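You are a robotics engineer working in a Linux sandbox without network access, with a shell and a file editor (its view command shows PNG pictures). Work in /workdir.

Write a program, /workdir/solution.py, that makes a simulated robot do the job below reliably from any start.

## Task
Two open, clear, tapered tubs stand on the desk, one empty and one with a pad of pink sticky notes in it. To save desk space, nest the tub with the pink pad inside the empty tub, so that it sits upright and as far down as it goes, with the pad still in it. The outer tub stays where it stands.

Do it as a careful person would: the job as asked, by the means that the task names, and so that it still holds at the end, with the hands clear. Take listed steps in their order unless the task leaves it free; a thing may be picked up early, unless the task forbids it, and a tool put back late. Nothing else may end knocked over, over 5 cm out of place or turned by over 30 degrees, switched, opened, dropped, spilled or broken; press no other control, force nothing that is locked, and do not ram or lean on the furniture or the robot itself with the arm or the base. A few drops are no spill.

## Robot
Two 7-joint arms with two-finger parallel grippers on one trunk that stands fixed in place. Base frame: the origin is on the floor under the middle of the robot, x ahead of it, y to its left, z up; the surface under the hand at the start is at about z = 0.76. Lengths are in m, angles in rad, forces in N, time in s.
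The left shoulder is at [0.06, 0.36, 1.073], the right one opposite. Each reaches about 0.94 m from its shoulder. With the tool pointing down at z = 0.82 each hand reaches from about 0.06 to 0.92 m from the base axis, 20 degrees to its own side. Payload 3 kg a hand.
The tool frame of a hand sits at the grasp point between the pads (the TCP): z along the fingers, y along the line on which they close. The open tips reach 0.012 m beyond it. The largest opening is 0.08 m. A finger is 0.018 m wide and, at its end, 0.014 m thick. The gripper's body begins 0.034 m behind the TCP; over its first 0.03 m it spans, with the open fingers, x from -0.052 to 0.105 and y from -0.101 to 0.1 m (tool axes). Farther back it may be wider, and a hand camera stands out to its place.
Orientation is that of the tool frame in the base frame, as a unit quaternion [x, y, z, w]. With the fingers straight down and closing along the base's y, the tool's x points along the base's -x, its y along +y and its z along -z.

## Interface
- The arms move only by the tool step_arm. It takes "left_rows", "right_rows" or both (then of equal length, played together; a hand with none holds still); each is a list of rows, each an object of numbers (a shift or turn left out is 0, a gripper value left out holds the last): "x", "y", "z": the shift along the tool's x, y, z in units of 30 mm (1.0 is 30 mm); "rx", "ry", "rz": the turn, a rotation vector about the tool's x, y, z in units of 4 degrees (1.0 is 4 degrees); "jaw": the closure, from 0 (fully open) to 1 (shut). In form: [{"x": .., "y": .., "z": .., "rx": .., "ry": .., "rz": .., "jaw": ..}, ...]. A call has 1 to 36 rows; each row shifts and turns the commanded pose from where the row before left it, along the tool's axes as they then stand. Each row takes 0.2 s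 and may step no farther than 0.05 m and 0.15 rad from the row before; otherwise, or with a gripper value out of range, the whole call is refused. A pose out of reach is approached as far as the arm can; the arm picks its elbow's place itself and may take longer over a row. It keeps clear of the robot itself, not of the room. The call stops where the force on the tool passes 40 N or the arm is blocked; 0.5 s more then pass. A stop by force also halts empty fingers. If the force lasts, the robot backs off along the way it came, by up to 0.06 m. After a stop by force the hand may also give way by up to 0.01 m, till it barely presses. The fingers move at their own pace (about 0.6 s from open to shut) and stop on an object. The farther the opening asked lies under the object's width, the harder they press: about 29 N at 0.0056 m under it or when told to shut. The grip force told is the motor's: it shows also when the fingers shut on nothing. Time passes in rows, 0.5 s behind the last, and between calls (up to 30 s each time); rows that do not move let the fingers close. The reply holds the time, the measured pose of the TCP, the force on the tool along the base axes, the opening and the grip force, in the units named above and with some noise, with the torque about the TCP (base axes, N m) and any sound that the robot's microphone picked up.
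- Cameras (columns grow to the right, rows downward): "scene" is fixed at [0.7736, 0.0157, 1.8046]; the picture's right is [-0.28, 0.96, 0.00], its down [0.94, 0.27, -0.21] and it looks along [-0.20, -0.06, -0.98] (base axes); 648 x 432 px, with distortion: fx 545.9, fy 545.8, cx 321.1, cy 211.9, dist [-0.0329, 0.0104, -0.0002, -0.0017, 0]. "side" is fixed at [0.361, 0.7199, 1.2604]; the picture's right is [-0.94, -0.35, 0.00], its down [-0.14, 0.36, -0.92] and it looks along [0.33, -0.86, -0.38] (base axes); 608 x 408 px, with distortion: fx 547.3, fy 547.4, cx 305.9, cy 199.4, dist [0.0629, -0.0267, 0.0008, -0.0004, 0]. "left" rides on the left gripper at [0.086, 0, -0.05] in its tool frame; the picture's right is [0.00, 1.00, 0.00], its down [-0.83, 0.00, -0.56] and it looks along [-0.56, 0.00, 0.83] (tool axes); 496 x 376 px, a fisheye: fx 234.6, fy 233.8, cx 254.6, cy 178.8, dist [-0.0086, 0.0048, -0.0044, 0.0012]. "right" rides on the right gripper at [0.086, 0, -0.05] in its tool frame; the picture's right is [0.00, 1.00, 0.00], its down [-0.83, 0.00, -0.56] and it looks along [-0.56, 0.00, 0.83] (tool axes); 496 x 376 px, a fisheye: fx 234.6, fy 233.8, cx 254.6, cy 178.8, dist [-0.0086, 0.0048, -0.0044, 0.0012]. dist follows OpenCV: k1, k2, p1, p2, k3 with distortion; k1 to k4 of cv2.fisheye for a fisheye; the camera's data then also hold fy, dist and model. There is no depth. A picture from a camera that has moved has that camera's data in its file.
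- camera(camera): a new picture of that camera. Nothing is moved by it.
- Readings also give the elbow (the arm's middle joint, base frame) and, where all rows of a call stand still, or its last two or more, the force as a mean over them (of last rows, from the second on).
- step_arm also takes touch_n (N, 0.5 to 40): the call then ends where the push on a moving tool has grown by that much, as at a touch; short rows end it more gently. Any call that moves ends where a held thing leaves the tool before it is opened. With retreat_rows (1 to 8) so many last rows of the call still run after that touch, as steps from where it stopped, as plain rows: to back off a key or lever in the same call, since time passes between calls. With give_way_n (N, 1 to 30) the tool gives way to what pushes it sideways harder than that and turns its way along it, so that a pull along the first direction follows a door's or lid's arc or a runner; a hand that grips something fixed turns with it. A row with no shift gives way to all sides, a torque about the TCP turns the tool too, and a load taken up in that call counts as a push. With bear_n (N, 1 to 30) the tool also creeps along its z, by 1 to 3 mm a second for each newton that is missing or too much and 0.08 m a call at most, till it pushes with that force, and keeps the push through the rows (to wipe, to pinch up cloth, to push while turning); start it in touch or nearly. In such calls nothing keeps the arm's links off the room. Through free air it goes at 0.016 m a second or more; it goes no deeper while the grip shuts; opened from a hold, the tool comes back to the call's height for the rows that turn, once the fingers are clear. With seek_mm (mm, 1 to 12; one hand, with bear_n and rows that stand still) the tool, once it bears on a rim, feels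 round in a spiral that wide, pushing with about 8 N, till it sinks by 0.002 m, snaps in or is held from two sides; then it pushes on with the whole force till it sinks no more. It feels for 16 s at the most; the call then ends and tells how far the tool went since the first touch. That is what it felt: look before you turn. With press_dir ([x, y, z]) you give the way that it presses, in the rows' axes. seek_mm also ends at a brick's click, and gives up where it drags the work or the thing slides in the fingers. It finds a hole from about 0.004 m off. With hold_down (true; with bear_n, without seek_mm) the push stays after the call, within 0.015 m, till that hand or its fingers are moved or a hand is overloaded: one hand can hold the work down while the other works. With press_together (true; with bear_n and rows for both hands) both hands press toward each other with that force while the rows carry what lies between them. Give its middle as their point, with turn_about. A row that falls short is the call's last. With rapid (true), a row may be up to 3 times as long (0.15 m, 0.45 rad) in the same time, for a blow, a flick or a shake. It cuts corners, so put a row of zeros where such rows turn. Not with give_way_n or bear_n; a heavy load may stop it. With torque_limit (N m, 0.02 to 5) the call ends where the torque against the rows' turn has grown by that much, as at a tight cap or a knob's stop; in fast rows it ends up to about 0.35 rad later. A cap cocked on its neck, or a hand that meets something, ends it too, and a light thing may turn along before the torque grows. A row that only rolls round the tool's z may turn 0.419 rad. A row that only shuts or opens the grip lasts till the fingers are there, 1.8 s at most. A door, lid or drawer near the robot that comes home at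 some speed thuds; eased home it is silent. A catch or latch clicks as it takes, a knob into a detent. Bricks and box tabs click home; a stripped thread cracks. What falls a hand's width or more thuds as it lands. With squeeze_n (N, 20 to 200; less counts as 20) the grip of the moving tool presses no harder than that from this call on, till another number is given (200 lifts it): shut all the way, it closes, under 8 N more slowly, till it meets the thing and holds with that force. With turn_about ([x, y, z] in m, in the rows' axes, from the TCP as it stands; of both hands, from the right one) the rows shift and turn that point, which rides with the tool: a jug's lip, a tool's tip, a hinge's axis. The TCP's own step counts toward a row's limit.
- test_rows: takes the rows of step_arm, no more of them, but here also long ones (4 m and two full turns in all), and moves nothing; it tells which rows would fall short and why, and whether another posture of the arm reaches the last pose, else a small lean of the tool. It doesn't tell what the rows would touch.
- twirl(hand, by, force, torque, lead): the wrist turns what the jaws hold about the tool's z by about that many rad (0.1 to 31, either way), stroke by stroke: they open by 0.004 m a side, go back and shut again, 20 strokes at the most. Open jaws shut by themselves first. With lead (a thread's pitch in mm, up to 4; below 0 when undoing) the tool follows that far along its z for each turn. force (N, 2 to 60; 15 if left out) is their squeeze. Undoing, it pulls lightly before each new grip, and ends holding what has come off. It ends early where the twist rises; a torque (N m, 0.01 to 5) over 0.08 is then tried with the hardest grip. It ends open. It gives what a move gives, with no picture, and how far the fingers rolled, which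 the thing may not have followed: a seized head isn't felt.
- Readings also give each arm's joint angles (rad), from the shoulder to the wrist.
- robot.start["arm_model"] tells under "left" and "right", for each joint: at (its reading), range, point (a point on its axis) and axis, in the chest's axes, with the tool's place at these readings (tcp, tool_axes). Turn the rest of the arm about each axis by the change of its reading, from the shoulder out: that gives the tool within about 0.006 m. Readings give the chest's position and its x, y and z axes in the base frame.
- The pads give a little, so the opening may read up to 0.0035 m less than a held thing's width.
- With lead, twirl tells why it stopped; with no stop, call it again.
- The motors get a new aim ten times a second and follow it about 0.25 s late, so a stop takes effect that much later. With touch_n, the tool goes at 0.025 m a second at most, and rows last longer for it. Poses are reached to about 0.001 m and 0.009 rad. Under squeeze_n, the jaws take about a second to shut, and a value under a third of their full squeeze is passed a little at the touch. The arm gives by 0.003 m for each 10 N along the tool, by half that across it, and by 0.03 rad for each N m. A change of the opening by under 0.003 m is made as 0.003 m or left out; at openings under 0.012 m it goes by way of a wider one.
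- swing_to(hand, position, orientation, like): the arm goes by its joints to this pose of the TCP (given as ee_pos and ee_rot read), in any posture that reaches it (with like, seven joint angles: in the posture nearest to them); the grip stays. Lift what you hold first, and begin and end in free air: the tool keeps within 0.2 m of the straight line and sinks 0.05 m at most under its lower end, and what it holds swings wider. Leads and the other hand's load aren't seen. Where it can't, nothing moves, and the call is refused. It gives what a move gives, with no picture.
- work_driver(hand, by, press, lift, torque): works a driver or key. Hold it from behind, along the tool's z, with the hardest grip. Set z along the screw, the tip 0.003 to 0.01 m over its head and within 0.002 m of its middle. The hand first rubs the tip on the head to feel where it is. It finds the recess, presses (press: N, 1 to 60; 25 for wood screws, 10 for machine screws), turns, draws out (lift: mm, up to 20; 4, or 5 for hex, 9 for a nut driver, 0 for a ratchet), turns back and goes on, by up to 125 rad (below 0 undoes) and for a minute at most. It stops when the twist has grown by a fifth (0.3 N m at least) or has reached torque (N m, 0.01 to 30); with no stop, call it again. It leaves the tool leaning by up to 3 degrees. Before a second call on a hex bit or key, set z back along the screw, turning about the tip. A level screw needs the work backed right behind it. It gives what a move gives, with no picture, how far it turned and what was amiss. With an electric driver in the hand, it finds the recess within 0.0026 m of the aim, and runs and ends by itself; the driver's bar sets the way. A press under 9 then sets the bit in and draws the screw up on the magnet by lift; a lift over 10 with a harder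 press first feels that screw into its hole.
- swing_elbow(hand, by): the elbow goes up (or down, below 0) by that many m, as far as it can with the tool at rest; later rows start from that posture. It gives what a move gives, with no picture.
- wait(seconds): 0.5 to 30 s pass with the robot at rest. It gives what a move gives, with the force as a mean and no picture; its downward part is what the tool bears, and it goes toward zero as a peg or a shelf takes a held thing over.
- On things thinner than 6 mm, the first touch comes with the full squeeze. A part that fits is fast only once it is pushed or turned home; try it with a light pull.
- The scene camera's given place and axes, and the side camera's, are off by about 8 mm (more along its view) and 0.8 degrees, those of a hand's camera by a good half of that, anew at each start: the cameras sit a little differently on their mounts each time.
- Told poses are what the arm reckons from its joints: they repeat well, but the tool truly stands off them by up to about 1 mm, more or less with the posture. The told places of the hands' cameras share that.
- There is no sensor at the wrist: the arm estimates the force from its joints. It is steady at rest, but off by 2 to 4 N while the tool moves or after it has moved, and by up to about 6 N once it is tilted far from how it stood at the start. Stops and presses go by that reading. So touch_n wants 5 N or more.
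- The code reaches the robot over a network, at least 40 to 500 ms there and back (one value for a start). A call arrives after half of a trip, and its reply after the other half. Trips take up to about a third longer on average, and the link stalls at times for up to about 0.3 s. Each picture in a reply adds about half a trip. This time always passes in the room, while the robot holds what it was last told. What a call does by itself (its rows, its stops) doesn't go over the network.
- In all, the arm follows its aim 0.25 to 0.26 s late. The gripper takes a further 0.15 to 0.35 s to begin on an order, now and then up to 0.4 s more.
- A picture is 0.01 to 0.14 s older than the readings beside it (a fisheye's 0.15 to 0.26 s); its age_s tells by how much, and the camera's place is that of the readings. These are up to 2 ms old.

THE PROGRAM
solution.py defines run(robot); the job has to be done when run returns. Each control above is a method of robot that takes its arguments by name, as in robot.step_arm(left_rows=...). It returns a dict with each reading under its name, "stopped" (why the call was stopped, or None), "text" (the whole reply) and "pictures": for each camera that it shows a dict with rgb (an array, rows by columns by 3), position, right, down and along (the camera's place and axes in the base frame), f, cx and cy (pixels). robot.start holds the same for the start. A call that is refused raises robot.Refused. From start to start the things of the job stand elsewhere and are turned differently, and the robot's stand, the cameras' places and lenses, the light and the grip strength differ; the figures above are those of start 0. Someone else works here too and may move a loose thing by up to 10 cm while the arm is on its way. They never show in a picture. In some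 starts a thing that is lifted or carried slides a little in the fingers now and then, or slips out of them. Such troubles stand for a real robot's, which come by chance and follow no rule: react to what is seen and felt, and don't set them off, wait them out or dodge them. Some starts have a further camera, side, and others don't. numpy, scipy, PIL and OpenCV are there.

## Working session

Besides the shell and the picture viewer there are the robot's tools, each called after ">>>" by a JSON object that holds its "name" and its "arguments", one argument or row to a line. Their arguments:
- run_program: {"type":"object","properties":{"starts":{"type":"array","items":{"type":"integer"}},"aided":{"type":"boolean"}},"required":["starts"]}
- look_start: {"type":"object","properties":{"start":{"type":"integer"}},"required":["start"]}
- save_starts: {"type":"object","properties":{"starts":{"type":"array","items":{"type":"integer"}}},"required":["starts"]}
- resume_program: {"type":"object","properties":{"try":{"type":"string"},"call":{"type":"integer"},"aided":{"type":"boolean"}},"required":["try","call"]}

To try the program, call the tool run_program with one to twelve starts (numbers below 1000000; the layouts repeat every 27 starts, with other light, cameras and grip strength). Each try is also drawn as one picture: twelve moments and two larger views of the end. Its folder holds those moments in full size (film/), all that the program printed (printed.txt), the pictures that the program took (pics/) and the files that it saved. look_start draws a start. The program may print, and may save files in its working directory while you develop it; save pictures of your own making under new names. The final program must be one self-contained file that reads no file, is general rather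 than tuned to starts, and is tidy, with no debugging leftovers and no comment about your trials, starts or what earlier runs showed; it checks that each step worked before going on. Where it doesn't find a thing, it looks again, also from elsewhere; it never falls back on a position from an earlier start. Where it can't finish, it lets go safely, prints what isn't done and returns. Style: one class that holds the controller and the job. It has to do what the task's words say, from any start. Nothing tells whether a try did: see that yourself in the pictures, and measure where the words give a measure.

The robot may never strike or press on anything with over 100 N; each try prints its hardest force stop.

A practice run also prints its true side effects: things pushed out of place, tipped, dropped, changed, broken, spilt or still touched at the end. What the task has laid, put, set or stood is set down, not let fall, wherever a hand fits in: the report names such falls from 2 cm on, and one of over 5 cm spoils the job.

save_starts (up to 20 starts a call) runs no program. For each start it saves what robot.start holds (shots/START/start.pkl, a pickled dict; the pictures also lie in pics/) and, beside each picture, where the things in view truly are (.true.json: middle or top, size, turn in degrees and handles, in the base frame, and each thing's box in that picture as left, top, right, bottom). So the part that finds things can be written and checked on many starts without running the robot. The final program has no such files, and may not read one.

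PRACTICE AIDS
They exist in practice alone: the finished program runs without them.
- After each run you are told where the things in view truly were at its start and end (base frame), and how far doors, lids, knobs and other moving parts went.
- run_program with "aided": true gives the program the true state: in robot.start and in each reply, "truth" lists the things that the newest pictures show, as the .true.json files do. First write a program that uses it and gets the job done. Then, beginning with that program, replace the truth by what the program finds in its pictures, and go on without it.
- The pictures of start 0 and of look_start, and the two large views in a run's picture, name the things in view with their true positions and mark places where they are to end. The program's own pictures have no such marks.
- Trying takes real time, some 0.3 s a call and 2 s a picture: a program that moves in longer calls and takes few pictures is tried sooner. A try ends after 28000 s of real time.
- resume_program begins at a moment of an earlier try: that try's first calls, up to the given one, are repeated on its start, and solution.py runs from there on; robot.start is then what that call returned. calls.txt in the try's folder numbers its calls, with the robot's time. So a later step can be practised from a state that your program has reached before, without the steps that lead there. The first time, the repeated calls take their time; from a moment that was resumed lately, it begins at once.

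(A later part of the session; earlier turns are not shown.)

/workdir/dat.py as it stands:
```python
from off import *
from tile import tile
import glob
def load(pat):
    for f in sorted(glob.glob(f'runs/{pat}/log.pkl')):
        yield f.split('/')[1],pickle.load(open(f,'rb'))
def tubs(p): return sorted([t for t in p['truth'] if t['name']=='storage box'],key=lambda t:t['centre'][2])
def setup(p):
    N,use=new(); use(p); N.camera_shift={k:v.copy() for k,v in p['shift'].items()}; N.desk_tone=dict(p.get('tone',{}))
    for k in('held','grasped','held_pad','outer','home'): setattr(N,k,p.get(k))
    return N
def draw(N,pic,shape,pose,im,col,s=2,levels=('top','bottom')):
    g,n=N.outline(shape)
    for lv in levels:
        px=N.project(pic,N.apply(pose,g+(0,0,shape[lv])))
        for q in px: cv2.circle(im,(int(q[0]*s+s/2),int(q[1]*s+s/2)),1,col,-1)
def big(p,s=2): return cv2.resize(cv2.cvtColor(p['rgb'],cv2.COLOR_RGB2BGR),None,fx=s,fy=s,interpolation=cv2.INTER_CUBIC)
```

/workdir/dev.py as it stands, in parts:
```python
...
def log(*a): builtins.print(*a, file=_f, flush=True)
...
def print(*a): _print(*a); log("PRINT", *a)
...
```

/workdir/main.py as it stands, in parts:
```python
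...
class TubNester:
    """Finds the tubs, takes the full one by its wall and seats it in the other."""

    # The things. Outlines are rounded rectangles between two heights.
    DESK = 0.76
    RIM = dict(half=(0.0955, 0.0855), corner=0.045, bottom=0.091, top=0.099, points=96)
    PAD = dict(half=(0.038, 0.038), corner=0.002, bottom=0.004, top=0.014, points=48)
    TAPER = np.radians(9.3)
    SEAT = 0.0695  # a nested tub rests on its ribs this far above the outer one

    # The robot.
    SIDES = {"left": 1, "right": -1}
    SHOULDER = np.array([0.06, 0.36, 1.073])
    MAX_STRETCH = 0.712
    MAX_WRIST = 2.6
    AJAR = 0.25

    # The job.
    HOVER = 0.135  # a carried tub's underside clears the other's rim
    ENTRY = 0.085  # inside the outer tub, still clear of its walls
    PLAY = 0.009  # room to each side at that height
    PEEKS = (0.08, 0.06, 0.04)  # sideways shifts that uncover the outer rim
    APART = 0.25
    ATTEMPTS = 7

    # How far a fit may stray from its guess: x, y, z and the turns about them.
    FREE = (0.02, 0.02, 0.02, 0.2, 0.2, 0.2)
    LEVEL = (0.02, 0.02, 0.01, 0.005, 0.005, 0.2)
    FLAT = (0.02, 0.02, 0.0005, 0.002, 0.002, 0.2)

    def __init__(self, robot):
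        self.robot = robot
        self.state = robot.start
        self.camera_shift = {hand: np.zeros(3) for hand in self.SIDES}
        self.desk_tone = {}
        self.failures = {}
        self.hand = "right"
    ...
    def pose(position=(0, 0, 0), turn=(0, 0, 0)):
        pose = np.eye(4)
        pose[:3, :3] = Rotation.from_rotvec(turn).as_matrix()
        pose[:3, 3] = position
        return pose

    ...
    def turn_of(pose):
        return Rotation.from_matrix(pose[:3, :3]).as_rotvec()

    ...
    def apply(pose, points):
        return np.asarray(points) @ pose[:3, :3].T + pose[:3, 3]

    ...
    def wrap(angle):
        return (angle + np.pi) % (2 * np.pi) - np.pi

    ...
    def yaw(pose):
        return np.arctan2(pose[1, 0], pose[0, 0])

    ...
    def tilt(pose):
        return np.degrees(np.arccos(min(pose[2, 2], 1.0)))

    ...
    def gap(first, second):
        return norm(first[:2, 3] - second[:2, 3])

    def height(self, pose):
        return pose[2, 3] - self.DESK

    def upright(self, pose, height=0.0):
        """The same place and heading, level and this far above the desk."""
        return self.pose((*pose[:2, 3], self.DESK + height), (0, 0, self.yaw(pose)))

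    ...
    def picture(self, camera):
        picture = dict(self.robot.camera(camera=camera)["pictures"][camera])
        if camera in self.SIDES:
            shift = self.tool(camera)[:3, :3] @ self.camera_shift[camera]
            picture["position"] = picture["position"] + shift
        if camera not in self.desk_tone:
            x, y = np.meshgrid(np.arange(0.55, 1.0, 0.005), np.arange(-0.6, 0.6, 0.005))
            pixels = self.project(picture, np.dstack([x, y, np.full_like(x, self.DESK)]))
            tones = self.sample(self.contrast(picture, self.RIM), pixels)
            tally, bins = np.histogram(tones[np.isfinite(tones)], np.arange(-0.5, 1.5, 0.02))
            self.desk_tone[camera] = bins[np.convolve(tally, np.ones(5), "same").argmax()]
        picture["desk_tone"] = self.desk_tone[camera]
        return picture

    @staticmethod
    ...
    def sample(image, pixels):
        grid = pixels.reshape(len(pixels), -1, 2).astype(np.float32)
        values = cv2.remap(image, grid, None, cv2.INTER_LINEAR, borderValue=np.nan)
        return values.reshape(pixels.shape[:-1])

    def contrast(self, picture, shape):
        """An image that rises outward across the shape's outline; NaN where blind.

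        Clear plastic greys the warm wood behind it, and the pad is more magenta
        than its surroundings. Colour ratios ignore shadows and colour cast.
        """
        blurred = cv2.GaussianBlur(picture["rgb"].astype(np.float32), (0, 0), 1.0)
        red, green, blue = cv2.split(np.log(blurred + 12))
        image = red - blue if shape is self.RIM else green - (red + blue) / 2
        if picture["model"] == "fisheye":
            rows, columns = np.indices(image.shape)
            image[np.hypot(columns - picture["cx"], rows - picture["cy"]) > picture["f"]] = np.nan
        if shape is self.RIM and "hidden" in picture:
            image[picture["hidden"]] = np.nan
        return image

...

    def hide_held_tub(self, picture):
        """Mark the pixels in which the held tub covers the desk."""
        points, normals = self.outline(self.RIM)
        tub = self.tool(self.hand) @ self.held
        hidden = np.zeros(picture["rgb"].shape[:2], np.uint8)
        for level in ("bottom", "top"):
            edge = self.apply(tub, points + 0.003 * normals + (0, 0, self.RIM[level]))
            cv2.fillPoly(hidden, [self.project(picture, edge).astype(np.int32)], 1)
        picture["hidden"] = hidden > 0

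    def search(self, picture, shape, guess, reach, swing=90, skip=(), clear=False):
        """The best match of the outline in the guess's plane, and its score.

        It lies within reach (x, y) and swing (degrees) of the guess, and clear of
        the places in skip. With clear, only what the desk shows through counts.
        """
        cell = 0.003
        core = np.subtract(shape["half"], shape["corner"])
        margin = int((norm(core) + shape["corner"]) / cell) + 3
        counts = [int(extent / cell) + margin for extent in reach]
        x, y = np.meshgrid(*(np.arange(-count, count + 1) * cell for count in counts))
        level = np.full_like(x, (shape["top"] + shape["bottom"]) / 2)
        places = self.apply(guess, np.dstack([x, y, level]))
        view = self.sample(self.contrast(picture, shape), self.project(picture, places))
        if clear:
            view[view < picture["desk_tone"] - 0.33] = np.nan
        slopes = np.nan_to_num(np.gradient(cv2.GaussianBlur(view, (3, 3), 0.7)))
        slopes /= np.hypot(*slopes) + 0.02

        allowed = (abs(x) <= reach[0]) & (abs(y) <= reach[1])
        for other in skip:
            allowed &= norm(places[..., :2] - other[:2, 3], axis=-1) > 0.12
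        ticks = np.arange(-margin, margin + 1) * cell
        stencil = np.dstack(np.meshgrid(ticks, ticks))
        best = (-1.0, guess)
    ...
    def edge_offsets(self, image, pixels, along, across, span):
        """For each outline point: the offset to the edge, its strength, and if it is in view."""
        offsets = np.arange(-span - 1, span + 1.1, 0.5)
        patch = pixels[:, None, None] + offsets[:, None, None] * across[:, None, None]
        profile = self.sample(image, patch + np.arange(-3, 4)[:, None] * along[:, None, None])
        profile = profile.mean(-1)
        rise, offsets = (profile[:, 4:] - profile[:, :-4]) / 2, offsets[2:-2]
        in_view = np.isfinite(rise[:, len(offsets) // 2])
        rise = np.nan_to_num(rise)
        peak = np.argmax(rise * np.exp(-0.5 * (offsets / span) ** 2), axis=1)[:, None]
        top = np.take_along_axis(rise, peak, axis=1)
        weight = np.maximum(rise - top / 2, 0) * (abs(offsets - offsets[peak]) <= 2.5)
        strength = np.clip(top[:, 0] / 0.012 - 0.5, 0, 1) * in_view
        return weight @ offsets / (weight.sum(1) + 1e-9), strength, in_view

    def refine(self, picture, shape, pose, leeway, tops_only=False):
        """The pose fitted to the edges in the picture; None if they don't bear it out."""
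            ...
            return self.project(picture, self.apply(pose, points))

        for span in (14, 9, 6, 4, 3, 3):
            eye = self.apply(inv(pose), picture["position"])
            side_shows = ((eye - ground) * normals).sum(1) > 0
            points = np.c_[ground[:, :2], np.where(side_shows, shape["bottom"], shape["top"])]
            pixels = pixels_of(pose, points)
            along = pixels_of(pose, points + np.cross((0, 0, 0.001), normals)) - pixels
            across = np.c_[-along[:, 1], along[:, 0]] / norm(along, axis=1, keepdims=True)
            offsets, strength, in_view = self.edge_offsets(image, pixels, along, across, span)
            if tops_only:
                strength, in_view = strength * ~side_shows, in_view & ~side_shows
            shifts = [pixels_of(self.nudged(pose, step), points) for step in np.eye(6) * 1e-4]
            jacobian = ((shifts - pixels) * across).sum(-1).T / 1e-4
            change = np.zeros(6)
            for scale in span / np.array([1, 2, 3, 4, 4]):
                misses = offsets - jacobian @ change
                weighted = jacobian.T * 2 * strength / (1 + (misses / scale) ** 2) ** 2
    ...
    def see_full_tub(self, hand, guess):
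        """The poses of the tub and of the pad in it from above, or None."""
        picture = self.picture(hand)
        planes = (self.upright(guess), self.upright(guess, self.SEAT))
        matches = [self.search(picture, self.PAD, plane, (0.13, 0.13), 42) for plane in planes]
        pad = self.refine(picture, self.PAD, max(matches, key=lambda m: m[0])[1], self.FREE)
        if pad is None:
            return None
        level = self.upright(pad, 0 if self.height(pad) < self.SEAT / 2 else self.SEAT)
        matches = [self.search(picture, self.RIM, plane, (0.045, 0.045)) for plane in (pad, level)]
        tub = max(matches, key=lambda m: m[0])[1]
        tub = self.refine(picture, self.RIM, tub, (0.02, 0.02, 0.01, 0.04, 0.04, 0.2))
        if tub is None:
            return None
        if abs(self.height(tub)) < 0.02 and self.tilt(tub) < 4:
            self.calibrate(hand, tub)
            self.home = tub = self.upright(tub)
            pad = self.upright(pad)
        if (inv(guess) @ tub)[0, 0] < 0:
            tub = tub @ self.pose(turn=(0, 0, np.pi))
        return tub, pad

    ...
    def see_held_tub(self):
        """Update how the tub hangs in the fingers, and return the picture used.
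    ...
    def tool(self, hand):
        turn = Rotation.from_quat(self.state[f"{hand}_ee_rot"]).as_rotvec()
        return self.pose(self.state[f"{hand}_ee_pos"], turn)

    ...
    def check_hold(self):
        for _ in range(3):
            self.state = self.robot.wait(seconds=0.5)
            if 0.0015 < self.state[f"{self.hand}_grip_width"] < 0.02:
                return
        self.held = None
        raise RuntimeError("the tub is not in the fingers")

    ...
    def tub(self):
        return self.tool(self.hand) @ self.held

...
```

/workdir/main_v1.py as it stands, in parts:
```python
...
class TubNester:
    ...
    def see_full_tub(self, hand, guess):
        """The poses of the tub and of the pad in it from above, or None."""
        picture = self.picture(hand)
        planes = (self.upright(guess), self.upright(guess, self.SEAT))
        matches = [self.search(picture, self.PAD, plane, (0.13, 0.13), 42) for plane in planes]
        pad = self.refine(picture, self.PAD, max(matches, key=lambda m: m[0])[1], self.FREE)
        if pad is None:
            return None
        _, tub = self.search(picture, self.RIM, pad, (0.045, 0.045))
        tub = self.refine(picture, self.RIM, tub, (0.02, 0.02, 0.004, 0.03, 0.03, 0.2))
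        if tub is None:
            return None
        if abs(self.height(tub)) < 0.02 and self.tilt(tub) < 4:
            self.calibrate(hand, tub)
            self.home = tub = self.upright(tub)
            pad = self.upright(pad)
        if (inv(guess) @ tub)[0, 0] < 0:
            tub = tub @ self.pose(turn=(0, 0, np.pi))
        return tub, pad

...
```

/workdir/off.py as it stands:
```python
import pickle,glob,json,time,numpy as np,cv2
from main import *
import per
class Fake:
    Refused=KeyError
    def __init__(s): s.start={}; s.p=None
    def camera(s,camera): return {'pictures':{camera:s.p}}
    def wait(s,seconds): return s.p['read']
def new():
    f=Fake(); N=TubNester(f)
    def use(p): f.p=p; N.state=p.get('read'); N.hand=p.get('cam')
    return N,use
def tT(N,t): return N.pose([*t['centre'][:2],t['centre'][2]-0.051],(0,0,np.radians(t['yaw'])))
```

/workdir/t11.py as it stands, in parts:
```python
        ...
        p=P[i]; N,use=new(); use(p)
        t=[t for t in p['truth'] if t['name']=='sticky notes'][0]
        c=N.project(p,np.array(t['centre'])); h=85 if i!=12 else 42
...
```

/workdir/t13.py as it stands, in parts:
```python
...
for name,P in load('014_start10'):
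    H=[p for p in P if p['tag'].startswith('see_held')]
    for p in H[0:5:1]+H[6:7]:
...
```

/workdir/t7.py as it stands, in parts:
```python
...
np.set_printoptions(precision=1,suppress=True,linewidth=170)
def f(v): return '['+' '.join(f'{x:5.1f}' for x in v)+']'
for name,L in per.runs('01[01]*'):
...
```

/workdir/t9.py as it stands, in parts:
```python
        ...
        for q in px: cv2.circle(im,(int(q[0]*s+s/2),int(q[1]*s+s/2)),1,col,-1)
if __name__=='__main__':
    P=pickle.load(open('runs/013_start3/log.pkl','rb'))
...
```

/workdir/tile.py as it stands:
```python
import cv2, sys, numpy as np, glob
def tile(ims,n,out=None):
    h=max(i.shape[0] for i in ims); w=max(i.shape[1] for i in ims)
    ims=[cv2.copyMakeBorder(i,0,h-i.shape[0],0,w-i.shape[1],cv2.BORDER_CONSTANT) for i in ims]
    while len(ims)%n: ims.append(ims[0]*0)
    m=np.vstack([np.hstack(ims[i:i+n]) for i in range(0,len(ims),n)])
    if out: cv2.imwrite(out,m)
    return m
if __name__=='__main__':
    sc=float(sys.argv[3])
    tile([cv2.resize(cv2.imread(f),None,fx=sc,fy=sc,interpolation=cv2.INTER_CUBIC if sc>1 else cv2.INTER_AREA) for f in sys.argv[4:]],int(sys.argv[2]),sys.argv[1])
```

View /workdir/v.png

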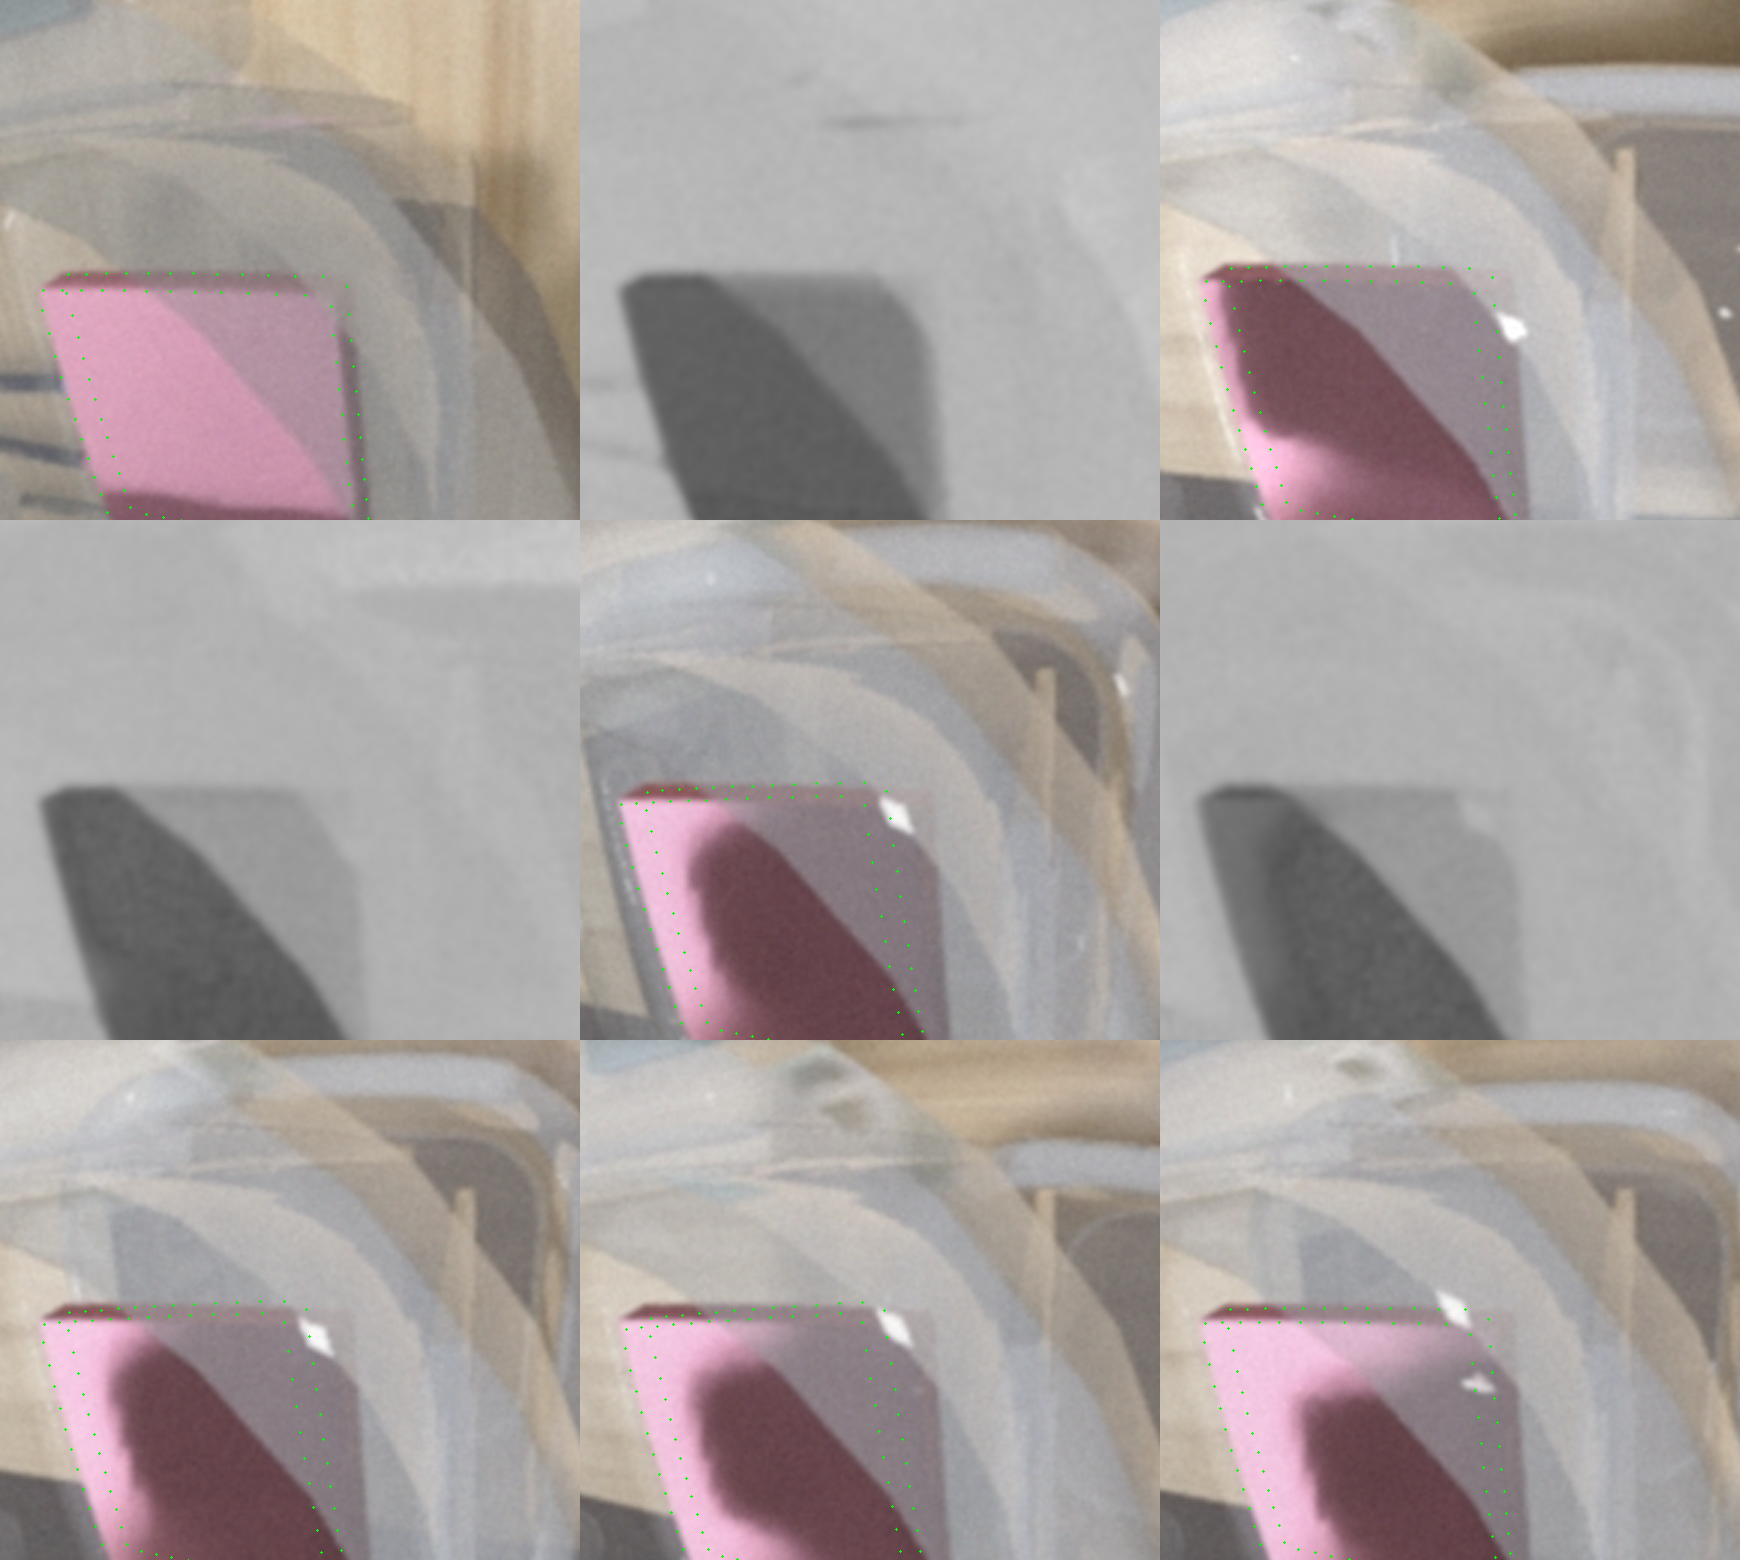

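```bash
cd /workdir && cat > t14.py <<'E'
from dat import *
import sys,importlib
np.set_printoptions(precision=1,suppress=True,linewidth=190)
def evaluate(patch=None,verbose=False,pat='01[3-9]*'):
    rows=[]
    for name,P in load(pat):
        out=[]
        first=None; prev=None
        for p in P:
            if p['tag'].startswith('see_full_tub/pick_up'): npick=1 if first is None else 2; first=p
            if not p['tag'].startswith('see_held') or npick>1: continue
            N=setup(p)
            if patch: patch(N)
            if prev is not None: N.held_pad=prev
            try: N.see_held_tub(); prev=N.held_pad
            except RuntimeError: out.append('FAIL'); rows.append([np.nan]*5); continue
            I=tubs(p)[-1]; T=N.tub(); d=inv(N.grasped)@N.held; tv=np.degrees(N.turn_of(d)); tool=N.tool(N.hand)
            tv=N.grasped[:3,:3]@tv
            dz=(N.apply(T,[0,0,0.051])[2]-I['centre'][2])*1e3
            rows.append([dz,N.tilt(T)-I['tilt'],tv[0],tv[1],p['read'][N.hand+'_grip_width']*1e3])
            out.append(f'{dz:4.1f}/{tv[0]:4.1f}/{tv[1]:4.1f}')
        if verbose: print(name[4:].ljust(8),' '.join(o.rjust(15) for o in out[:8]))
    R=np.array(rows); ok=np.isfinite(R[:,0]); R=R[ok]; S=R[R[:,4]<3.8]
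    print(f'n {len(rows)} fail {(~ok).sum()} dz {R[:,0].mean():.1f}±{R[:,0].std():.1f} droop {S[:,2].mean():.2f}±{S[:,2].std():.2f} max {abs(S[:,2]).max():.1f} pitch {S[:,3].mean():.2f}±{S[:,3].std():.2f} max {abs(S[:,3]).max():.1f}')
if __name__=='__main__':
    evaluate(verbose=True)
E
python t14.py
```

```text
start0    -1.8/ 0.3/-0.4  -2.2/ 0.3/ 0.3  -1.7/ 0.4/ 0.6  -2.5/ 0.4/ 0.5
start3    -3.9/ 0.2/ 0.1  -4.2/-0.1/-1.6  -5.7/-0.3/-1.1  -5.0/-0.4/-1.0
start10   -4.1/-0.3/ 0.6  -5.9/-2.5/-2.5  -6.7/-5.5/-3.6  -7.5/-5.4/-4.8  -8.9/-5.2/-5.9  -6.7/-2.3/-3.2  -7.3/-2.0/-2.7  -5.4/-3.2/-3.0
start11   -5.1/ 0.3/ 0.2  -4.5/ 0.3/ 0.9  -5.3/ 0.5/ 0.8  -4.6/ 0.4/ 0.5
start13   -3.1/-0.2/ 0.7  -3.0/ 0.0/ 1.0  -3.1/ 0.1/ 0.7  -3.8/-0.2/ 0.5
start15   -3.2/-0.7/ 0.0  -2.2/-0.1/ 0.4  -3.3/-0.2/ 0.3  -3.2/-0.3/ 0.2
start19   -3.6/-0.5/-0.8  -4.6/-1.0/-1.8  -4.9/-0.3/-1.5  -4.7/-0.7/-1.5
start20   -2.5/-0.4/ 0.2  -3.1/-1.2/-2.0  -1.7/-0.8/-0.8  -1.4/-1.0/-0.8
start23   -4.3/-0.5/ 0.4  -4.5/-0.1/-1.8  -3.9/-0.6/-1.0  -4.2/-0.5/-0.8
start24   -3.1/ 0.8/-0.4  -1.6/ 1.7/-0.0  -2.6/ 1.5/ 0.1  -2.4/ 2.1/-0.1
start25   -3.3/ 0.5/-0.5  -3.5/-0.4/-0.9  -1.9/ 0.4/-0.3  -2.0/ 0.0/-0.1
start4    -2.2/-1.0/ 0.9  -3.2/-1.3/-0.3  -2.5/-0.4/ 0.2  -2.8/-0.9/-0.1
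start5    -3.5/-4.7/ 0.1  -4.1/-3.5/ 0.6  -4.1/-3.2/ 0.8  -4.3/-2.9/ 1.2
start7    -2.9/-7.9/ 0.2  -3.4/-8.1/-1.1  -3.3/-8.0/-0.7  -3.1/-7.8/-0.3
n 67 fail 0 dz -4.1±1.9 droop -0.87±1.82 max 6.2 pitch -0.99±1.76 max 6.1
```

```bash
cd /workdir && cat > t15.py <<'E'
from t14 import *
import types
def gate(k,L=3):
    def edge_offsets(self, image, pixels, along, across, span):
        offsets = np.arange(-span - 1, span + 1.1, 0.5)
        along=along/norm(along,axis=1,keepdims=True)
        patch = pixels[:, None, None] + offsets[:, None, None] * across[:, None, None]
        patch = self.sample(image, patch + np.arange(-L, L+1)[:, None] * along[:, None, None])
        profile = patch.mean(-1)
        slant = abs(patch[...,-L:].mean(-1)-patch[...,:L].mean(-1))[:,2:-2]/(L+1)
        rise, offsets = (profile[:, 4:] - profile[:, :-4]) / 2, offsets[2:-2]
        in_view = np.isfinite(rise[:, len(offsets) // 2])
        rise = np.nan_to_num(rise-k*slant)
        peak = np.argmax(rise * np.exp(-0.5 * (offsets / span) ** 2), axis=1)[:, None]
        top = np.take_along_axis(rise, peak, axis=1)
        weight = np.maximum(rise - top / 2, 0) * (abs(offsets - offsets[peak]) <= 2.5)
        strength = np.clip(top[:, 0] / TH - 0.5, 0, 1) * in_view
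        return weight @ offsets / (weight.sum(1) + 1e-9), strength, in_view
    return edge_offsets
def con(pre,post,off=12):
    def contrast(self, picture, shape):
        im=picture["rgb"].astype(np.float32)
        if pre: im = cv2.GaussianBlur(im, (0, 0), pre)
        red, green, blue = cv2.split(np.log(im + off))
        image = red - blue if shape is self.RIM else green - (red + blue) / 2
        if post: image=cv2.GaussianBlur(image, (0, 0), post)
        if picture["model"] == "fisheye":
            rows, columns = np.indices(image.shape)
            image[np.hypot(columns - picture["cx"], rows - picture["cy"]) > picture["f"]] = np.nan
        if shape is self.RIM and "hidden" in picture:
            image[picture["hidden"]] = np.nan
        return image
    return contrast
def mk(**kw):
    def patch(N):
        for k,v in kw.items(): setattr(N,k,types.MethodType(v,N) if callable(v) else v)
    return patch
if __name__=='__main__':
  for TH in (0.012,0.006):
    for k in (0,1.0,1.5):
        print(TH,k,end=' '); evaluate(mk(edge_offsets=gate(k)))
    print('post',end=' '); evaluate(mk(edge_offsets=gate(1.5),contrast=con(0,1.0)))
    print('L5',end=' '); evaluate(mk(edge_offsets=gate(1.5,5),contrast=con(0,1.0)))
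E
python t15.py
```

```text
0.012 0 n 67 fail 0 dz -4.1±1.9 droop -0.90±1.84 max 6.1 pitch -1.01±1.79 max 6.2
0.012 1.0 n 67 fail 0 dz -3.5±1.2 droop -0.12±1.14 max 3.0 pitch -0.43±1.06 max 3.4
0.012 1.5 n 67 fail 0 dz -3.2±1.0 droop 0.18±0.82 max 2.1 pitch -0.22±0.81 max 2.1
post n 67 fail 0 dz -2.9±0.9 droop 0.01±0.75 max 1.8 pitch -0.14±0.66 max 1.7
L5 n 67 fail 0 dz -2.9±0.9 droop 0.05±0.81 max 2.9 pitch -0.16±0.70 max 1.9
0.006 0 n 67 fail 0 dz -3.3±1.0 droop 0.18±0.83 max 3.0 pitch -0.16±0.78 max 2.1
0.006 1.0 n 67 fail 0 dz -3.2±1.0 droop 0.22±0.84 max 3.1 pitch -0.20±0.82 max 2.3
0.006 1.5 n 67 fail 0 dz -3.2±1.0 droop 0.24±0.84 max 3.1 pitch -0.23±0.84 max 2.4
post n 67 fail 0 dz -2.9±0.9 droop 0.07±0.78 max 2.9 pitch -0.15±0.69 max 2.0
L5 n 67 fail 0 dz -3.0±0.9 droop 0.10±0.78 max 3.0 pitch -0.17±0.70 max 2.0
```

```bash
cd /workdir && cat > t16.py <<'E'
from t15 import *
import t15
def far(patch):
    R={'desk':[],'nest':[],'down':[]}
    for name,P in load('01[3-9]*'):
        for i,p in enumerate(P):
            if not p['tag'].startswith('see_full_tub'): continue
            t=[t for t in p['truth'] if t['name']=='sticky notes']
            if not t: continue
            t=t[0]; N=setup(p); patch(N)
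            N.camera_shift=P[min(i+1,len(P)-1)]['shift']
            pic=N.picture(p['cam'])
            T=N.pose([*t['centre'][:2],t['centre'][2]-0.009],(0,0,np.radians(t['yaw'])))
            _,g=N.search(pic,N.PAD,T,(0.03,0.03),42); r=N.refine(pic,N.PAD,g,N.FREE)
            if r is None: print('none',name,i); continue
            if tubs(p)[-1]['tilt']>2: continue
            R['down' if 'find' in p['tag'] else 'desk' if t['centre'][2]<0.78 else 'nest'].append([(r[2,3]-T[2,3])*1e3,N.tilt(r)])
    for k,v in R.items(): v=np.array(v); print('   ',k,len(v),v.mean(0),v.std(0),v.max(0))
t15.TH=0.01
for half,bot in((0.038,0.004),(0.0375,0.004),(0.037,0.004),(0.0375,0.006)):
    pa=mk(edge_offsets=gate(1.5),contrast=con(0,1.0),PAD=dict(half=(half,half),corner=0.002,bottom=bot,top=0.014,points=48))
    print(half,bot,end=' '); evaluate(pa); far(pa)
E
python t16.py
```

```text
0.038 0.004 n 67 fail 0 dz -2.9±0.9 droop 0.05±0.80 max 2.9 pitch -0.14±0.69 max 1.8
    desk 15 [-1.3  1. ] [0.7 0.4] [0.2 1.5]
    nest 24 [-4.4  1.3] [1.2 0.9] [-2.2  3.2]
    down 23 [-0.4  2. ] [4.8 1.1] [6.  6.2]
0.0375 0.004 n 67 fail 0 dz -1.5±0.9 droop 0.05±0.79 max 2.9 pitch -0.13±0.69 max 1.8
    desk 15 [1.9 1. ] [0.7 0.4] [3.4 1.5]
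    nest 24 [-1.2  1.3] [1.2 0.9] [1.  3.2]
    down 23 [3.3 2.1] [5.2 1.1] [10.   6.3]
0.037 0.004 n 67 fail 0 dz 0.0±0.9 droop 0.05±0.79 max 2.9 pitch -0.12±0.69 max 1.8
    desk 15 [5. 1.] [0.8 0.4] [6.6 1.6]
    nest 24 [2.  1.3] [1.2 0.9] [4.1 3.3]
    down 23 [7.1 2.1] [5.6 1.1] [14.1  6.4]
0.0375 0.006 n 67 fail 0 dz -0.4±0.9 droop 0.00±0.81 max 2.6 pitch -0.22±0.67 max 1.7
    desk 15 [3.  0.7] [0.7 0.2] [4.5 1.1]
    nest 24 [-0.1  1.1] [1.3 0.7] [2.1 2.5]
    down 23 [3.8 1.4] [4.9 0.9] [10.3  5. ]
```

```bash
cd /workdir && python - <<'E'
s=open('main.py').read()
def rep(a,b):
    global s
    assert s.count(a)==1,(s.count(a),a)
    s=s.replace(a,b)
rep('''    RIM = dict(half=(0.0955, 0.0855), corner=0.045, bottom=0.091, top=0.099, points=96)
    PAD = dict(half=(0.038, 0.038), corner=0.002, bottom=0.004, top=0.014, points=48)
    TAPER = np.radians(9.3)
    SEAT = 0.0695  # a nested tub rests on its ribs this far above the outer one
''','''    TAPER = np.radians(9.3)
    SEAT = 0.07  # a nested tub rests on its ribs this far above the outer one
    PAD = dict(half=(0.0376, 0.0376), corner=0.002, bottom=0.006, top=0.014, points=48)
    RIM = dict(half=(0.0955, 0.0855), corner=0.045, bottom=0.091, top=0.099, points=96)
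    BOTH_RIMS = dict(RIM, bottom=RIM["bottom"] - SEAT)
''')
rep('''        blurred = cv2.GaussianBlur(picture["rgb"].astype(np.float32), (0, 0), 1.0)
        red, green, blue = cv2.split(np.log(blurred + 12))
        image = red - blue if shape is self.RIM else green - (red + blue) / 2
''','''        red, green, blue = cv2.split(np.log(picture["rgb"].astype(np.float32) + 12))
        image = green - (red + blue) / 2 if shape is self.PAD else red - blue
        image = cv2.GaussianBlur(image, (0, 0), 1.0)
''')
rep('''        if shape is self.RIM and "hidden" in picture:''','''        if "hidden" in picture:''')
rep('''        profile = self.sample(image, patch + np.arange(-3, 4)[:, None] * along[:, None, None])
        profile = profile.mean(-1)
        rise, offsets = (profile[:, 4:] - profile[:, :-4]) / 2, offsets[2:-2]
        in_view = np.isfinite(rise[:, len(offsets) // 2])
        rise = np.nan_to_num(rise)
''','''        patch = self.sample(image, patch + np.arange(-3, 4)[:, None] * along[:, None, None])
        rise, offsets = (patch[:, 4:] - patch[:, :-4]).mean(-1) / 2, offsets[2:-2]
        slant = abs((patch[:, 2:-2, 4:] - patch[:, 2:-2, :-4]).mean(-1)) / 4
        in_view = np.isfinite(rise[:, len(offsets) // 2])
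        rise = np.nan_to_num(rise - 1.5 * slant)
''')
rep('top[:, 0] / 0.012 - 0.5','top[:, 0] / 0.01 - 0.5')
rep('''            across = np.c_[-along[:, 1], along[:, 0]] / norm(along, axis=1, keepdims=True)
''','''            along /= norm(along, axis=1, keepdims=True)
            across = np.c_[-along[:, 1], along[:, 0]]
''')
rep('''        level = self.upright(pad, 0 if self.height(pad) < self.SEAT / 2 else self.SEAT)
        matches = [self.search(picture, self.RIM, plane, (0.045, 0.045)) for plane in (pad, level)]
        tub = max(matches, key=lambda m: m[0])[1]
        tub = self.refine(picture, self.RIM, tub, (0.02, 0.02, 0.01, 0.04, 0.04, 0.2))
''','''        _, tub = self.search(picture, self.RIM, pad, (0.045, 0.045))
        shape = self.BOTH_RIMS if self.height(pad) > self.SEAT / 2 else self.RIM
        tub = self.refine(picture, shape, tub, self.PLANE)
''')
rep('''    FLAT = (''','''    PLANE = (0.02, 0.02, 0.003, 0.02, 0.02, 0.2)
    FLAT = (''')
open('main.py','w').write(s)
E
cat > t17.py <<'E'
from t14 import *
def errv(N,T,t):
    ax=N.tool(N.hand)[:3,0].copy(); ax[2]=0; ax/=norm(ax); ax=np.array([ax,np.cross([0,0,-1],ax),[0,0,1]])
    return np.r_[ax@(N.apply(T,[0,0,0.051])-t['centre'])*1e3,np.degrees(N.wrap(2*(N.yaw(T)-np.radians(t['yaw'])))/2),N.tilt(T),t['tilt']]
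def f(v): return '['+' '.join(f'{x:5.1f}' for x in v)+']'
def full(pat='01[3-9]*',patch=None,verbose=True):
  S={}
  for name,P in load(pat):
    ref=None
    for i,p in enumerate(P):
        if not p['tag'].startswith('see_full_tub') or 'args' not in p: continue
        N=setup(p)
        if patch: patch(N)
        r=N.see_full_tub(*p['args'][1]); I=tubs(p)[-1]
        if I['centre'][2]<0.82: I=min(tubs(p),key=lambda t:norm(t['centre'][:2]-p['args'][1][1][:2,3]))
        kind=('nest' if I['centre'][2]>0.82 else 'desk')+('D' if 'find' in p['tag'] else 'L')
        if r is None: print(name,i,kind,'None',N.last); continue
        e=errv(N,r[0],I)
        if kind=='deskL': ref=(p['cam'],e[:2].copy())
        if ref and ref[0]==p['cam'] and kind[:4]=='nest': e[:2]-=ref[1]
        S.setdefault(kind,[]).append(np.r_[e[:4],e[4]-e[5],N.last[0]/N.last[1]])
        if verbose and kind[:4]=='nest': print(name[4:],i,kind,f(e),N.last[0],N.last[1],f([N.height(r[1])*1e3,N.tilt(r[1])]))
  for k,v in S.items(): v=np.array(v); print(k,len(v),'mean',f(v.mean(0)),'sd',f(v.std(0)),'max',f(abs(v).max(0)),'minfrac %.2f'%v[:,5].min())
if __name__=='__main__': evaluate(); full()
E
python t17.py
```

```text
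n 67 fail 0 dz -0.7±0.9 droop 0.00±0.81 max 2.6 pitch -0.22±0.67 max 1.7
start10 38 nestL [ -5.7  -1.9   1.1  -0.4   6.6   6.0] 94 96 [ 69.7   7.0]
start10 39 nestL [ -6.6  -0.5  -1.2  -0.0   5.0   6.0] 94 96 [ 69.7   5.3]
start10 54 nestL [ -2.0  -1.3  -0.1  -0.9   2.4   3.0] 92 96 [ 70.3   1.9]
start10 55 nestL [ -2.3  -1.6   0.2  -0.9   2.4   3.0] 93 96 [ 70.3   1.9]
start10 63 nestL [ -1.5   0.4   0.1   0.0   5.7   5.0] 85 96 [ 70.6   4.2]
start10 64 nestL [ -0.9  -1.6   0.9  -0.5   5.0   5.0] 90 96 [ 68.8   3.2]
start10 72 nestL [ -3.0  -0.5   0.0  -0.2   1.9   2.0] 93 96 [ 69.2   0.6]
start11 12 nestL [ -3.0  -0.5  -3.4  -0.2   0.9   1.0] 75 96 [ 66.9   0.8]
start13 12 nestL [ -1.3  -0.2  -2.3   0.3   0.2   1.0] 65 96 [ 69.4   0.6]
start13 13 nestL [  0.4   0.8   0.4   0.1   0.7   1.0] 73 96 [ 70.5   0.9]
start13 27 nestL [ -0.3   1.4   0.7   0.1   0.8   2.0] 75 96 [ 69.7   1.1]
start15 12 nestL [  0.3  -0.8   0.0   0.2   1.0   1.0] 68 96 [ 70.1   0.6]
start19 12 nestL [  1.6  -0.2  -0.8   0.0   0.9   1.0] 55 96 [ 70.0   0.4]
start19 14 nestD [  1.5   1.4  -4.7  -0.5   1.6   1.0] 72 96 [ 67.7   1.3]
start19 15 nestL [  1.5   0.7   0.2  -0.1   0.8   1.0] 94 96 [ 68.4   2.5]
start19 23 nestL [  2.6   1.4   0.1  -0.3   1.4   2.0] 96 96 [ 70.7   0.5]
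start20 12 nestL [ -1.1   0.2   2.3   1.4   0.3   1.0] 85 96 [ 71.5   0.9]
start23 12 nestL [ -2.0   0.1  -1.6   0.2   1.7   1.0] 62 96 [ 68.3   0.6]
start23 14 nestD [ -3.0   0.3  -1.7  -0.0   1.5   1.0] 72 96 [ 65.4   1.4]
start24 12 nestL [ -0.4  -1.3   0.1  -1.3   0.2   1.0] 93 96 [ 70.2   0.4]
start25 12 nestL [  2.3   0.4   1.3   0.1   0.3   0.0] 94 96 [ 71.0   0.9]
start4 12 nestL [ -0.5  -0.6  -0.5  -0.2   0.5   0.0] 62 96 [ 67.4   2.3]
start4 13 nestL [  0.7   0.9   0.7  -0.3   0.8   0.0] 70 96 [ 67.8   0.6]
start4 17 nestD [ -0.9   0.1   0.0  -0.2   0.6   0.0] 69 96 [ 67.4   1.4]
start4 18 nestL [ -0.1   0.8   1.9   0.3   1.2   0.0] 86 96 [ 68.2   1.0]
start4 22 nestD [ -9.2 -13.5 -13.0 -89.7   3.4   0.0] 60 96 [ 67.2   1.6]
start4 23 nestL [ -0.9  -0.3   0.2  -0.3   0.5   0.0] 88 96 [ 69.5   2.4]
start4 26 nestD [ -0.7   0.1   0.2  -0.1   0.1   0.0] 71 96 [ 67.1   1.6]
start4 27 nestL [ -0.4   0.9   2.3   0.4   1.1   0.0] 87 96 [ 68.8   1.3]
start4 31 nestD [ -9.6 -13.6 -12.1 -89.7   3.6   0.0] 61 96 [ 67.2   2.0]
start4 32 nestL [ -0.9  -1.0  -0.1  -0.3   0.5   0.0] 88 96 [ 69.1   2.5]
start4 35 nestD [ -1.0   0.4  -0.0  -0.2   0.2   0.0] 71 96 [ 67.0   1.8]
start4 36 nestL [  0.1   1.0   2.1   0.4   1.1   0.0] 86 96 [ 68.2   0.9]
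start5 12 nestL [ -0.3  -0.5  -1.7   0.3   1.7   2.0] 78 96 [ 68.7   1.7]
start7 12 nestL [ -0.0  -1.1  -0.3   1.0   1.0   1.0] 93 96 [ 70.9   1.5]
deskD 13 mean [ -1.2  -2.1  -0.0   0.0   0.0   0.9] sd [  3.5   3.5   0.0   0.3   0.0   0.1] max [  6.8   8.3   0.0   0.6   0.0   0.9] minfrac 0.71
deskL 13 mean [  1.7  -0.4  -0.0  -0.0   0.0   0.9] sd [  5.1   3.3   0.0   0.3   0.0   0.1] max [ 13.3   5.6   0.0   0.6   0.0   1.0] minfrac 0.79
nestL 28 mean [ -0.9  -0.2   0.1  -0.0   0.0   0.9] sd [  2.0   0.9   1.3   0.5   0.6   0.1] max [  6.6   1.9   3.4   1.4   1.2   1.0] minfrac 0.57
nestD 7 mean [ -3.3  -3.5  -4.5 -25.8   1.3   0.7] sd [  4.1   6.3   5.3  40.5   1.4   0.1] max [  9.6  13.6  13.0  89.7   3.6   0.8] minfrac 0.62
```

```bash
cd /workdir && python - <<'E'
s=open('main.py').read()
def rep(a,b):
    global s
    assert s.count(a)==1,(s.count(a),a)
    s=s.replace(a,b)
rep('''        picture["desk_tone"] = self.desk_tone[camera]
        return picture
''','''        picture["desk_tone"] = self.desk_tone[camera]
        return picture
''')
rep('''        if "hidden" in picture:
            image[picture["hidden"]] = np.nan
        return image
''','''        if "hidden" in picture:
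            image[picture["hidden"]] = np.nan
        return image

    def without_clutter(self, picture):
        """The picture, blind where it is too cool to be the desk seen through a tub."""
        tones = self.contrast(picture, self.RIM)
        return dict(picture, hidden=~(tones > picture["desk_tone"] - 0.33))
''')
rep('''    def hide_held_tub(self, picture):
        """Mark the pixels in which the held tub covers the desk."""''','''    def without_held_tub(self, picture):
        """The picture, blind where the held tub covers the desk."""''')
rep('''        picture["hidden"] = hidden > 0
''','''        return dict(picture, hidden=hidden > 0)
''')
rep('swing=90, skip=(), clear=False):','swing=90, skip=()):')
rep('''        It lies within reach (x, y) and swing (degrees) of the guess, and clear of
        the places in skip. With clear, only what the desk shows through counts.
''','''        It lies within reach (x, y) and swing (degrees) of the guess, and clear of
        the places in skip.
''')
rep('''        if clear:
            view[view < picture["desk_tone"] - 0.33] = np.nan
''','')
open('main.py','w').write(s)
E
cat > t18.py <<'E'
from t17 import *
rng=np.random.default_rng(0)
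pos=[];neg=[];sh=[]
for name,P in load('01[3-9]*'):
    sh+= [norm(v) for v in P[-1]['shift'].values() if norm(v)>0]
    for i,p in enumerate(P):
        if 'args' not in p: continue
        if p['tag'].startswith('see_held_tub/sight'):
            N=setup(p); pic=N.without_held_tub(N.see_held_tub()); clean=N.without_clutter(pic); O=tubs(p)[0]
            out=f'{name[4:]:8s}{i:3d}'
            for q in (pic,clean):
                sc,g=N.search(clean,N.RIM,N.outer,(0.11,0.11),30); r=N.refine(q,N.RIM,g,N.FLAT)
                out+=f' | sc {sc:.2f} '+(f(errv(N,r,O)[[0,1,3]]-np.r_[errv(N,N.tub(),tubs(p)[1])[:2],0]) if r is not None else 'None')+f' {N.last[0]}/{N.last[1]} {N.last[2]:.1f}'
            if i<20: print(out)
        if p['tag'].startswith('see_held_tub/pick') or p['tag'].startswith('see_held_tub/set_down'):
            N=setup(p); pic=N.without_held_tub(N.see_held_tub()); clean=N.without_clutter(pic); O=tubs(p)[0]
            if N.gap(N.tub(),tT(N,O))<0.25: continue
            for k in range(4):
                goal=N.upright(N.tub()@N.pose((rng.uniform(-.06,.06),np.sign(inv(N.held)[1,3])*rng.uniform(0.02,0.1),0),(0,0,rng.uniform(-.5,.5))))
                row=[]
                for q in (pic,clean):
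                    sc,g=N.search(clean,N.RIM,goal,(0.11,0.11),30,[tT(N,O)]); r=N.refine(q,N.RIM,g,N.FLAT); row+=[sc,r is not None,*N.last]
                neg.append(row)
neg=np.array(neg,float); print(len(neg),neg.max(0),neg.sum(0)[[1,6]]); print(neg[(neg[:,1]+neg[:,6])>0]); print(np.sort(sh)*1e3)
E
python t18.py
```

```text
start10   9 | sc 0.34 [ -0.8   0.4   1.5] 41/44 15.7 | sc 0.34 [ -0.8   0.4   1.5] 41/44 15.7
start10  12 | sc 0.38 [ -0.1   1.9   0.3] 41/51 18.5 | sc 0.38 [ -0.1   1.9   0.3] 41/51 18.5
start10  15 | sc 0.36 [ -0.4   0.4   0.5] 36/47 13.8 | sc 0.36 [ -0.4   0.4   0.5] 36/47 13.8
start10  18 | sc 0.38 [ -0.7   0.8   0.6] 41/49 16.3 | sc 0.38 [ -0.7   0.8   0.6] 41/49 16.3
start11   9 | sc 0.18 [ -3.7  -2.4   0.9] 23/44 7.2 | sc 0.18 [ -3.7  -2.4   0.9] 23/44 7.2
start13   9 | sc 0.32 [ -1.4  -0.6   0.0] 43/43 17.6 | sc 0.32 [ -1.4  -0.6   0.0] 43/43 17.6
start13  18 | sc 0.33 [-10.9   0.9   0.4] 42/49 18.5 | sc 0.33 [-10.9   0.9   0.4] 42/45 18.5
start15   9 | sc 0.30 [  0.3   0.9   0.2] 36/43 12.4 | sc 0.30 [  0.3   0.9   0.2] 36/43 12.4
start19   9 | sc 0.34 [  1.8  -0.8   1.1] 39/44 13.6 | sc 0.34 [  1.8  -0.8   1.1] 39/44 13.6
start20   9 | sc 0.35 [  1.7   3.7   2.0] 33/46 8.9 | sc 0.35 [  1.7   3.7   2.0] 33/46 8.9
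start23   9 | sc 0.25 [ -1.7   0.7  -0.8] 32/38 13.0 | sc 0.25 [ -1.7   0.7  -0.8] 32/35 13.0
start24   9 | sc 0.26 [ -1.5   0.5  -1.2] 35/35 11.1 | sc 0.26 [ -1.5   0.5  -1.2] 35/35 11.1
start25   9 | sc 0.36 [  0.4   1.4   0.2] 45/45 19.5 | sc 0.36 [  0.4   1.4   0.2] 45/45 19.5
start4    9 | sc 0.23 [ -1.0  -0.9  -1.1] 28/35 11.7 | sc 0.23 [ -1.0  -0.9  -1.1] 28/35 11.7
start5    9 | sc 0.37 [  0.9  -0.2   0.1] 50/51 24.6 | sc 0.37 [  0.9  -0.2   0.1] 50/51 24.6
start7    9 | sc 0.39 [  1.8  -2.8   0.5] 49/49 23.5 | sc 0.39 [  1.8  -2.8   0.5] 49/49 23.5
56 [ 0.3  1.  27.  54.   7.5  0.3  1.  25.  52.   7.5] [4. 3.]
[[ 0.2  1.  21.  35.   5.9  0.2  1.  21.  35.   5.9]
 [ 0.2  1.  26.  36.   5.8  0.2  1.  25.  30.   5.4]
 [ 0.2  1.  27.  36.   6.4  0.2  1.  25.  30.   5.4]
 [ 0.2  1.  18.  35.   6.6  0.2  0.  17.  36.   4.9]]
[ 0.   0.2  0.3  0.8  1.1  1.3  1.6  1.6  1.7  2.   2.2  2.2  2.2  2.4  2.5  2.5  2.6  2.9  4.4  4.6  5.2  5.9  6.1  6.4  6.7  8.7 11.3 11.7]
```

```bash
cd /workdir && cat > t19.py <<'E'
from t17 import *
rng=np.random.default_rng(0); ims=[]
def show(N,p,q,r,txt):
    im=big(p,1.5); m=cv2.resize(q['hidden'].astype(np.uint8),None,fx=1.5,fy=1.5)>0; im[m]=im[m]*0.7
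    draw(N,q,N.RIM,r,im,(0,0,255),1.5); cv2.putText(im,txt,(5,20),0,0.7,(0,255,255),2); ims.append(im[:480,:])
for name,P in load('01[3-9]*'):
    for i,p in enumerate(P):
        if 'args' not in p: continue
        if p['tag'].startswith('see_held_tub/sight') and i==9 and name[9:] in('11','4','20'):
            N=setup(p); pic=N.without_held_tub(N.see_held_tub()); clean=N.without_clutter(pic)
            sc,g=N.search(clean,N.RIM,N.outer,(0.11,0.11),30); r=N.refine(clean,N.RIM,g,N.FLAT); show(N,p,clean,r,name)
        if p['tag'].startswith('see_held_tub/pick') or p['tag'].startswith('see_held_tub/set_down'):
            N=setup(p); pic=N.without_held_tub(N.see_held_tub()); clean=N.without_clutter(pic); O=tubs(p)[0]
            if N.gap(N.tub(),tT(N,O))<0.25: continue
            for k in range(4):
                goal=N.upright(N.tub()@N.pose((rng.uniform(-.06,.06),np.sign(inv(N.held)[1,3])*rng.uniform(0.02,0.1),0),(0,0,rng.uniform(-.5,.5))))
                sc,g=N.search(clean,N.RIM,goal,(0.11,0.11),30,[tT(N,O)]); r=N.refine(clean,N.RIM,g,N.FLAT)
                if r is not None: show(N,p,clean,r,'neg '+name)
tile(ims[:6],3,'v.png')
E
python t19.py
```

```text
(no output)
```

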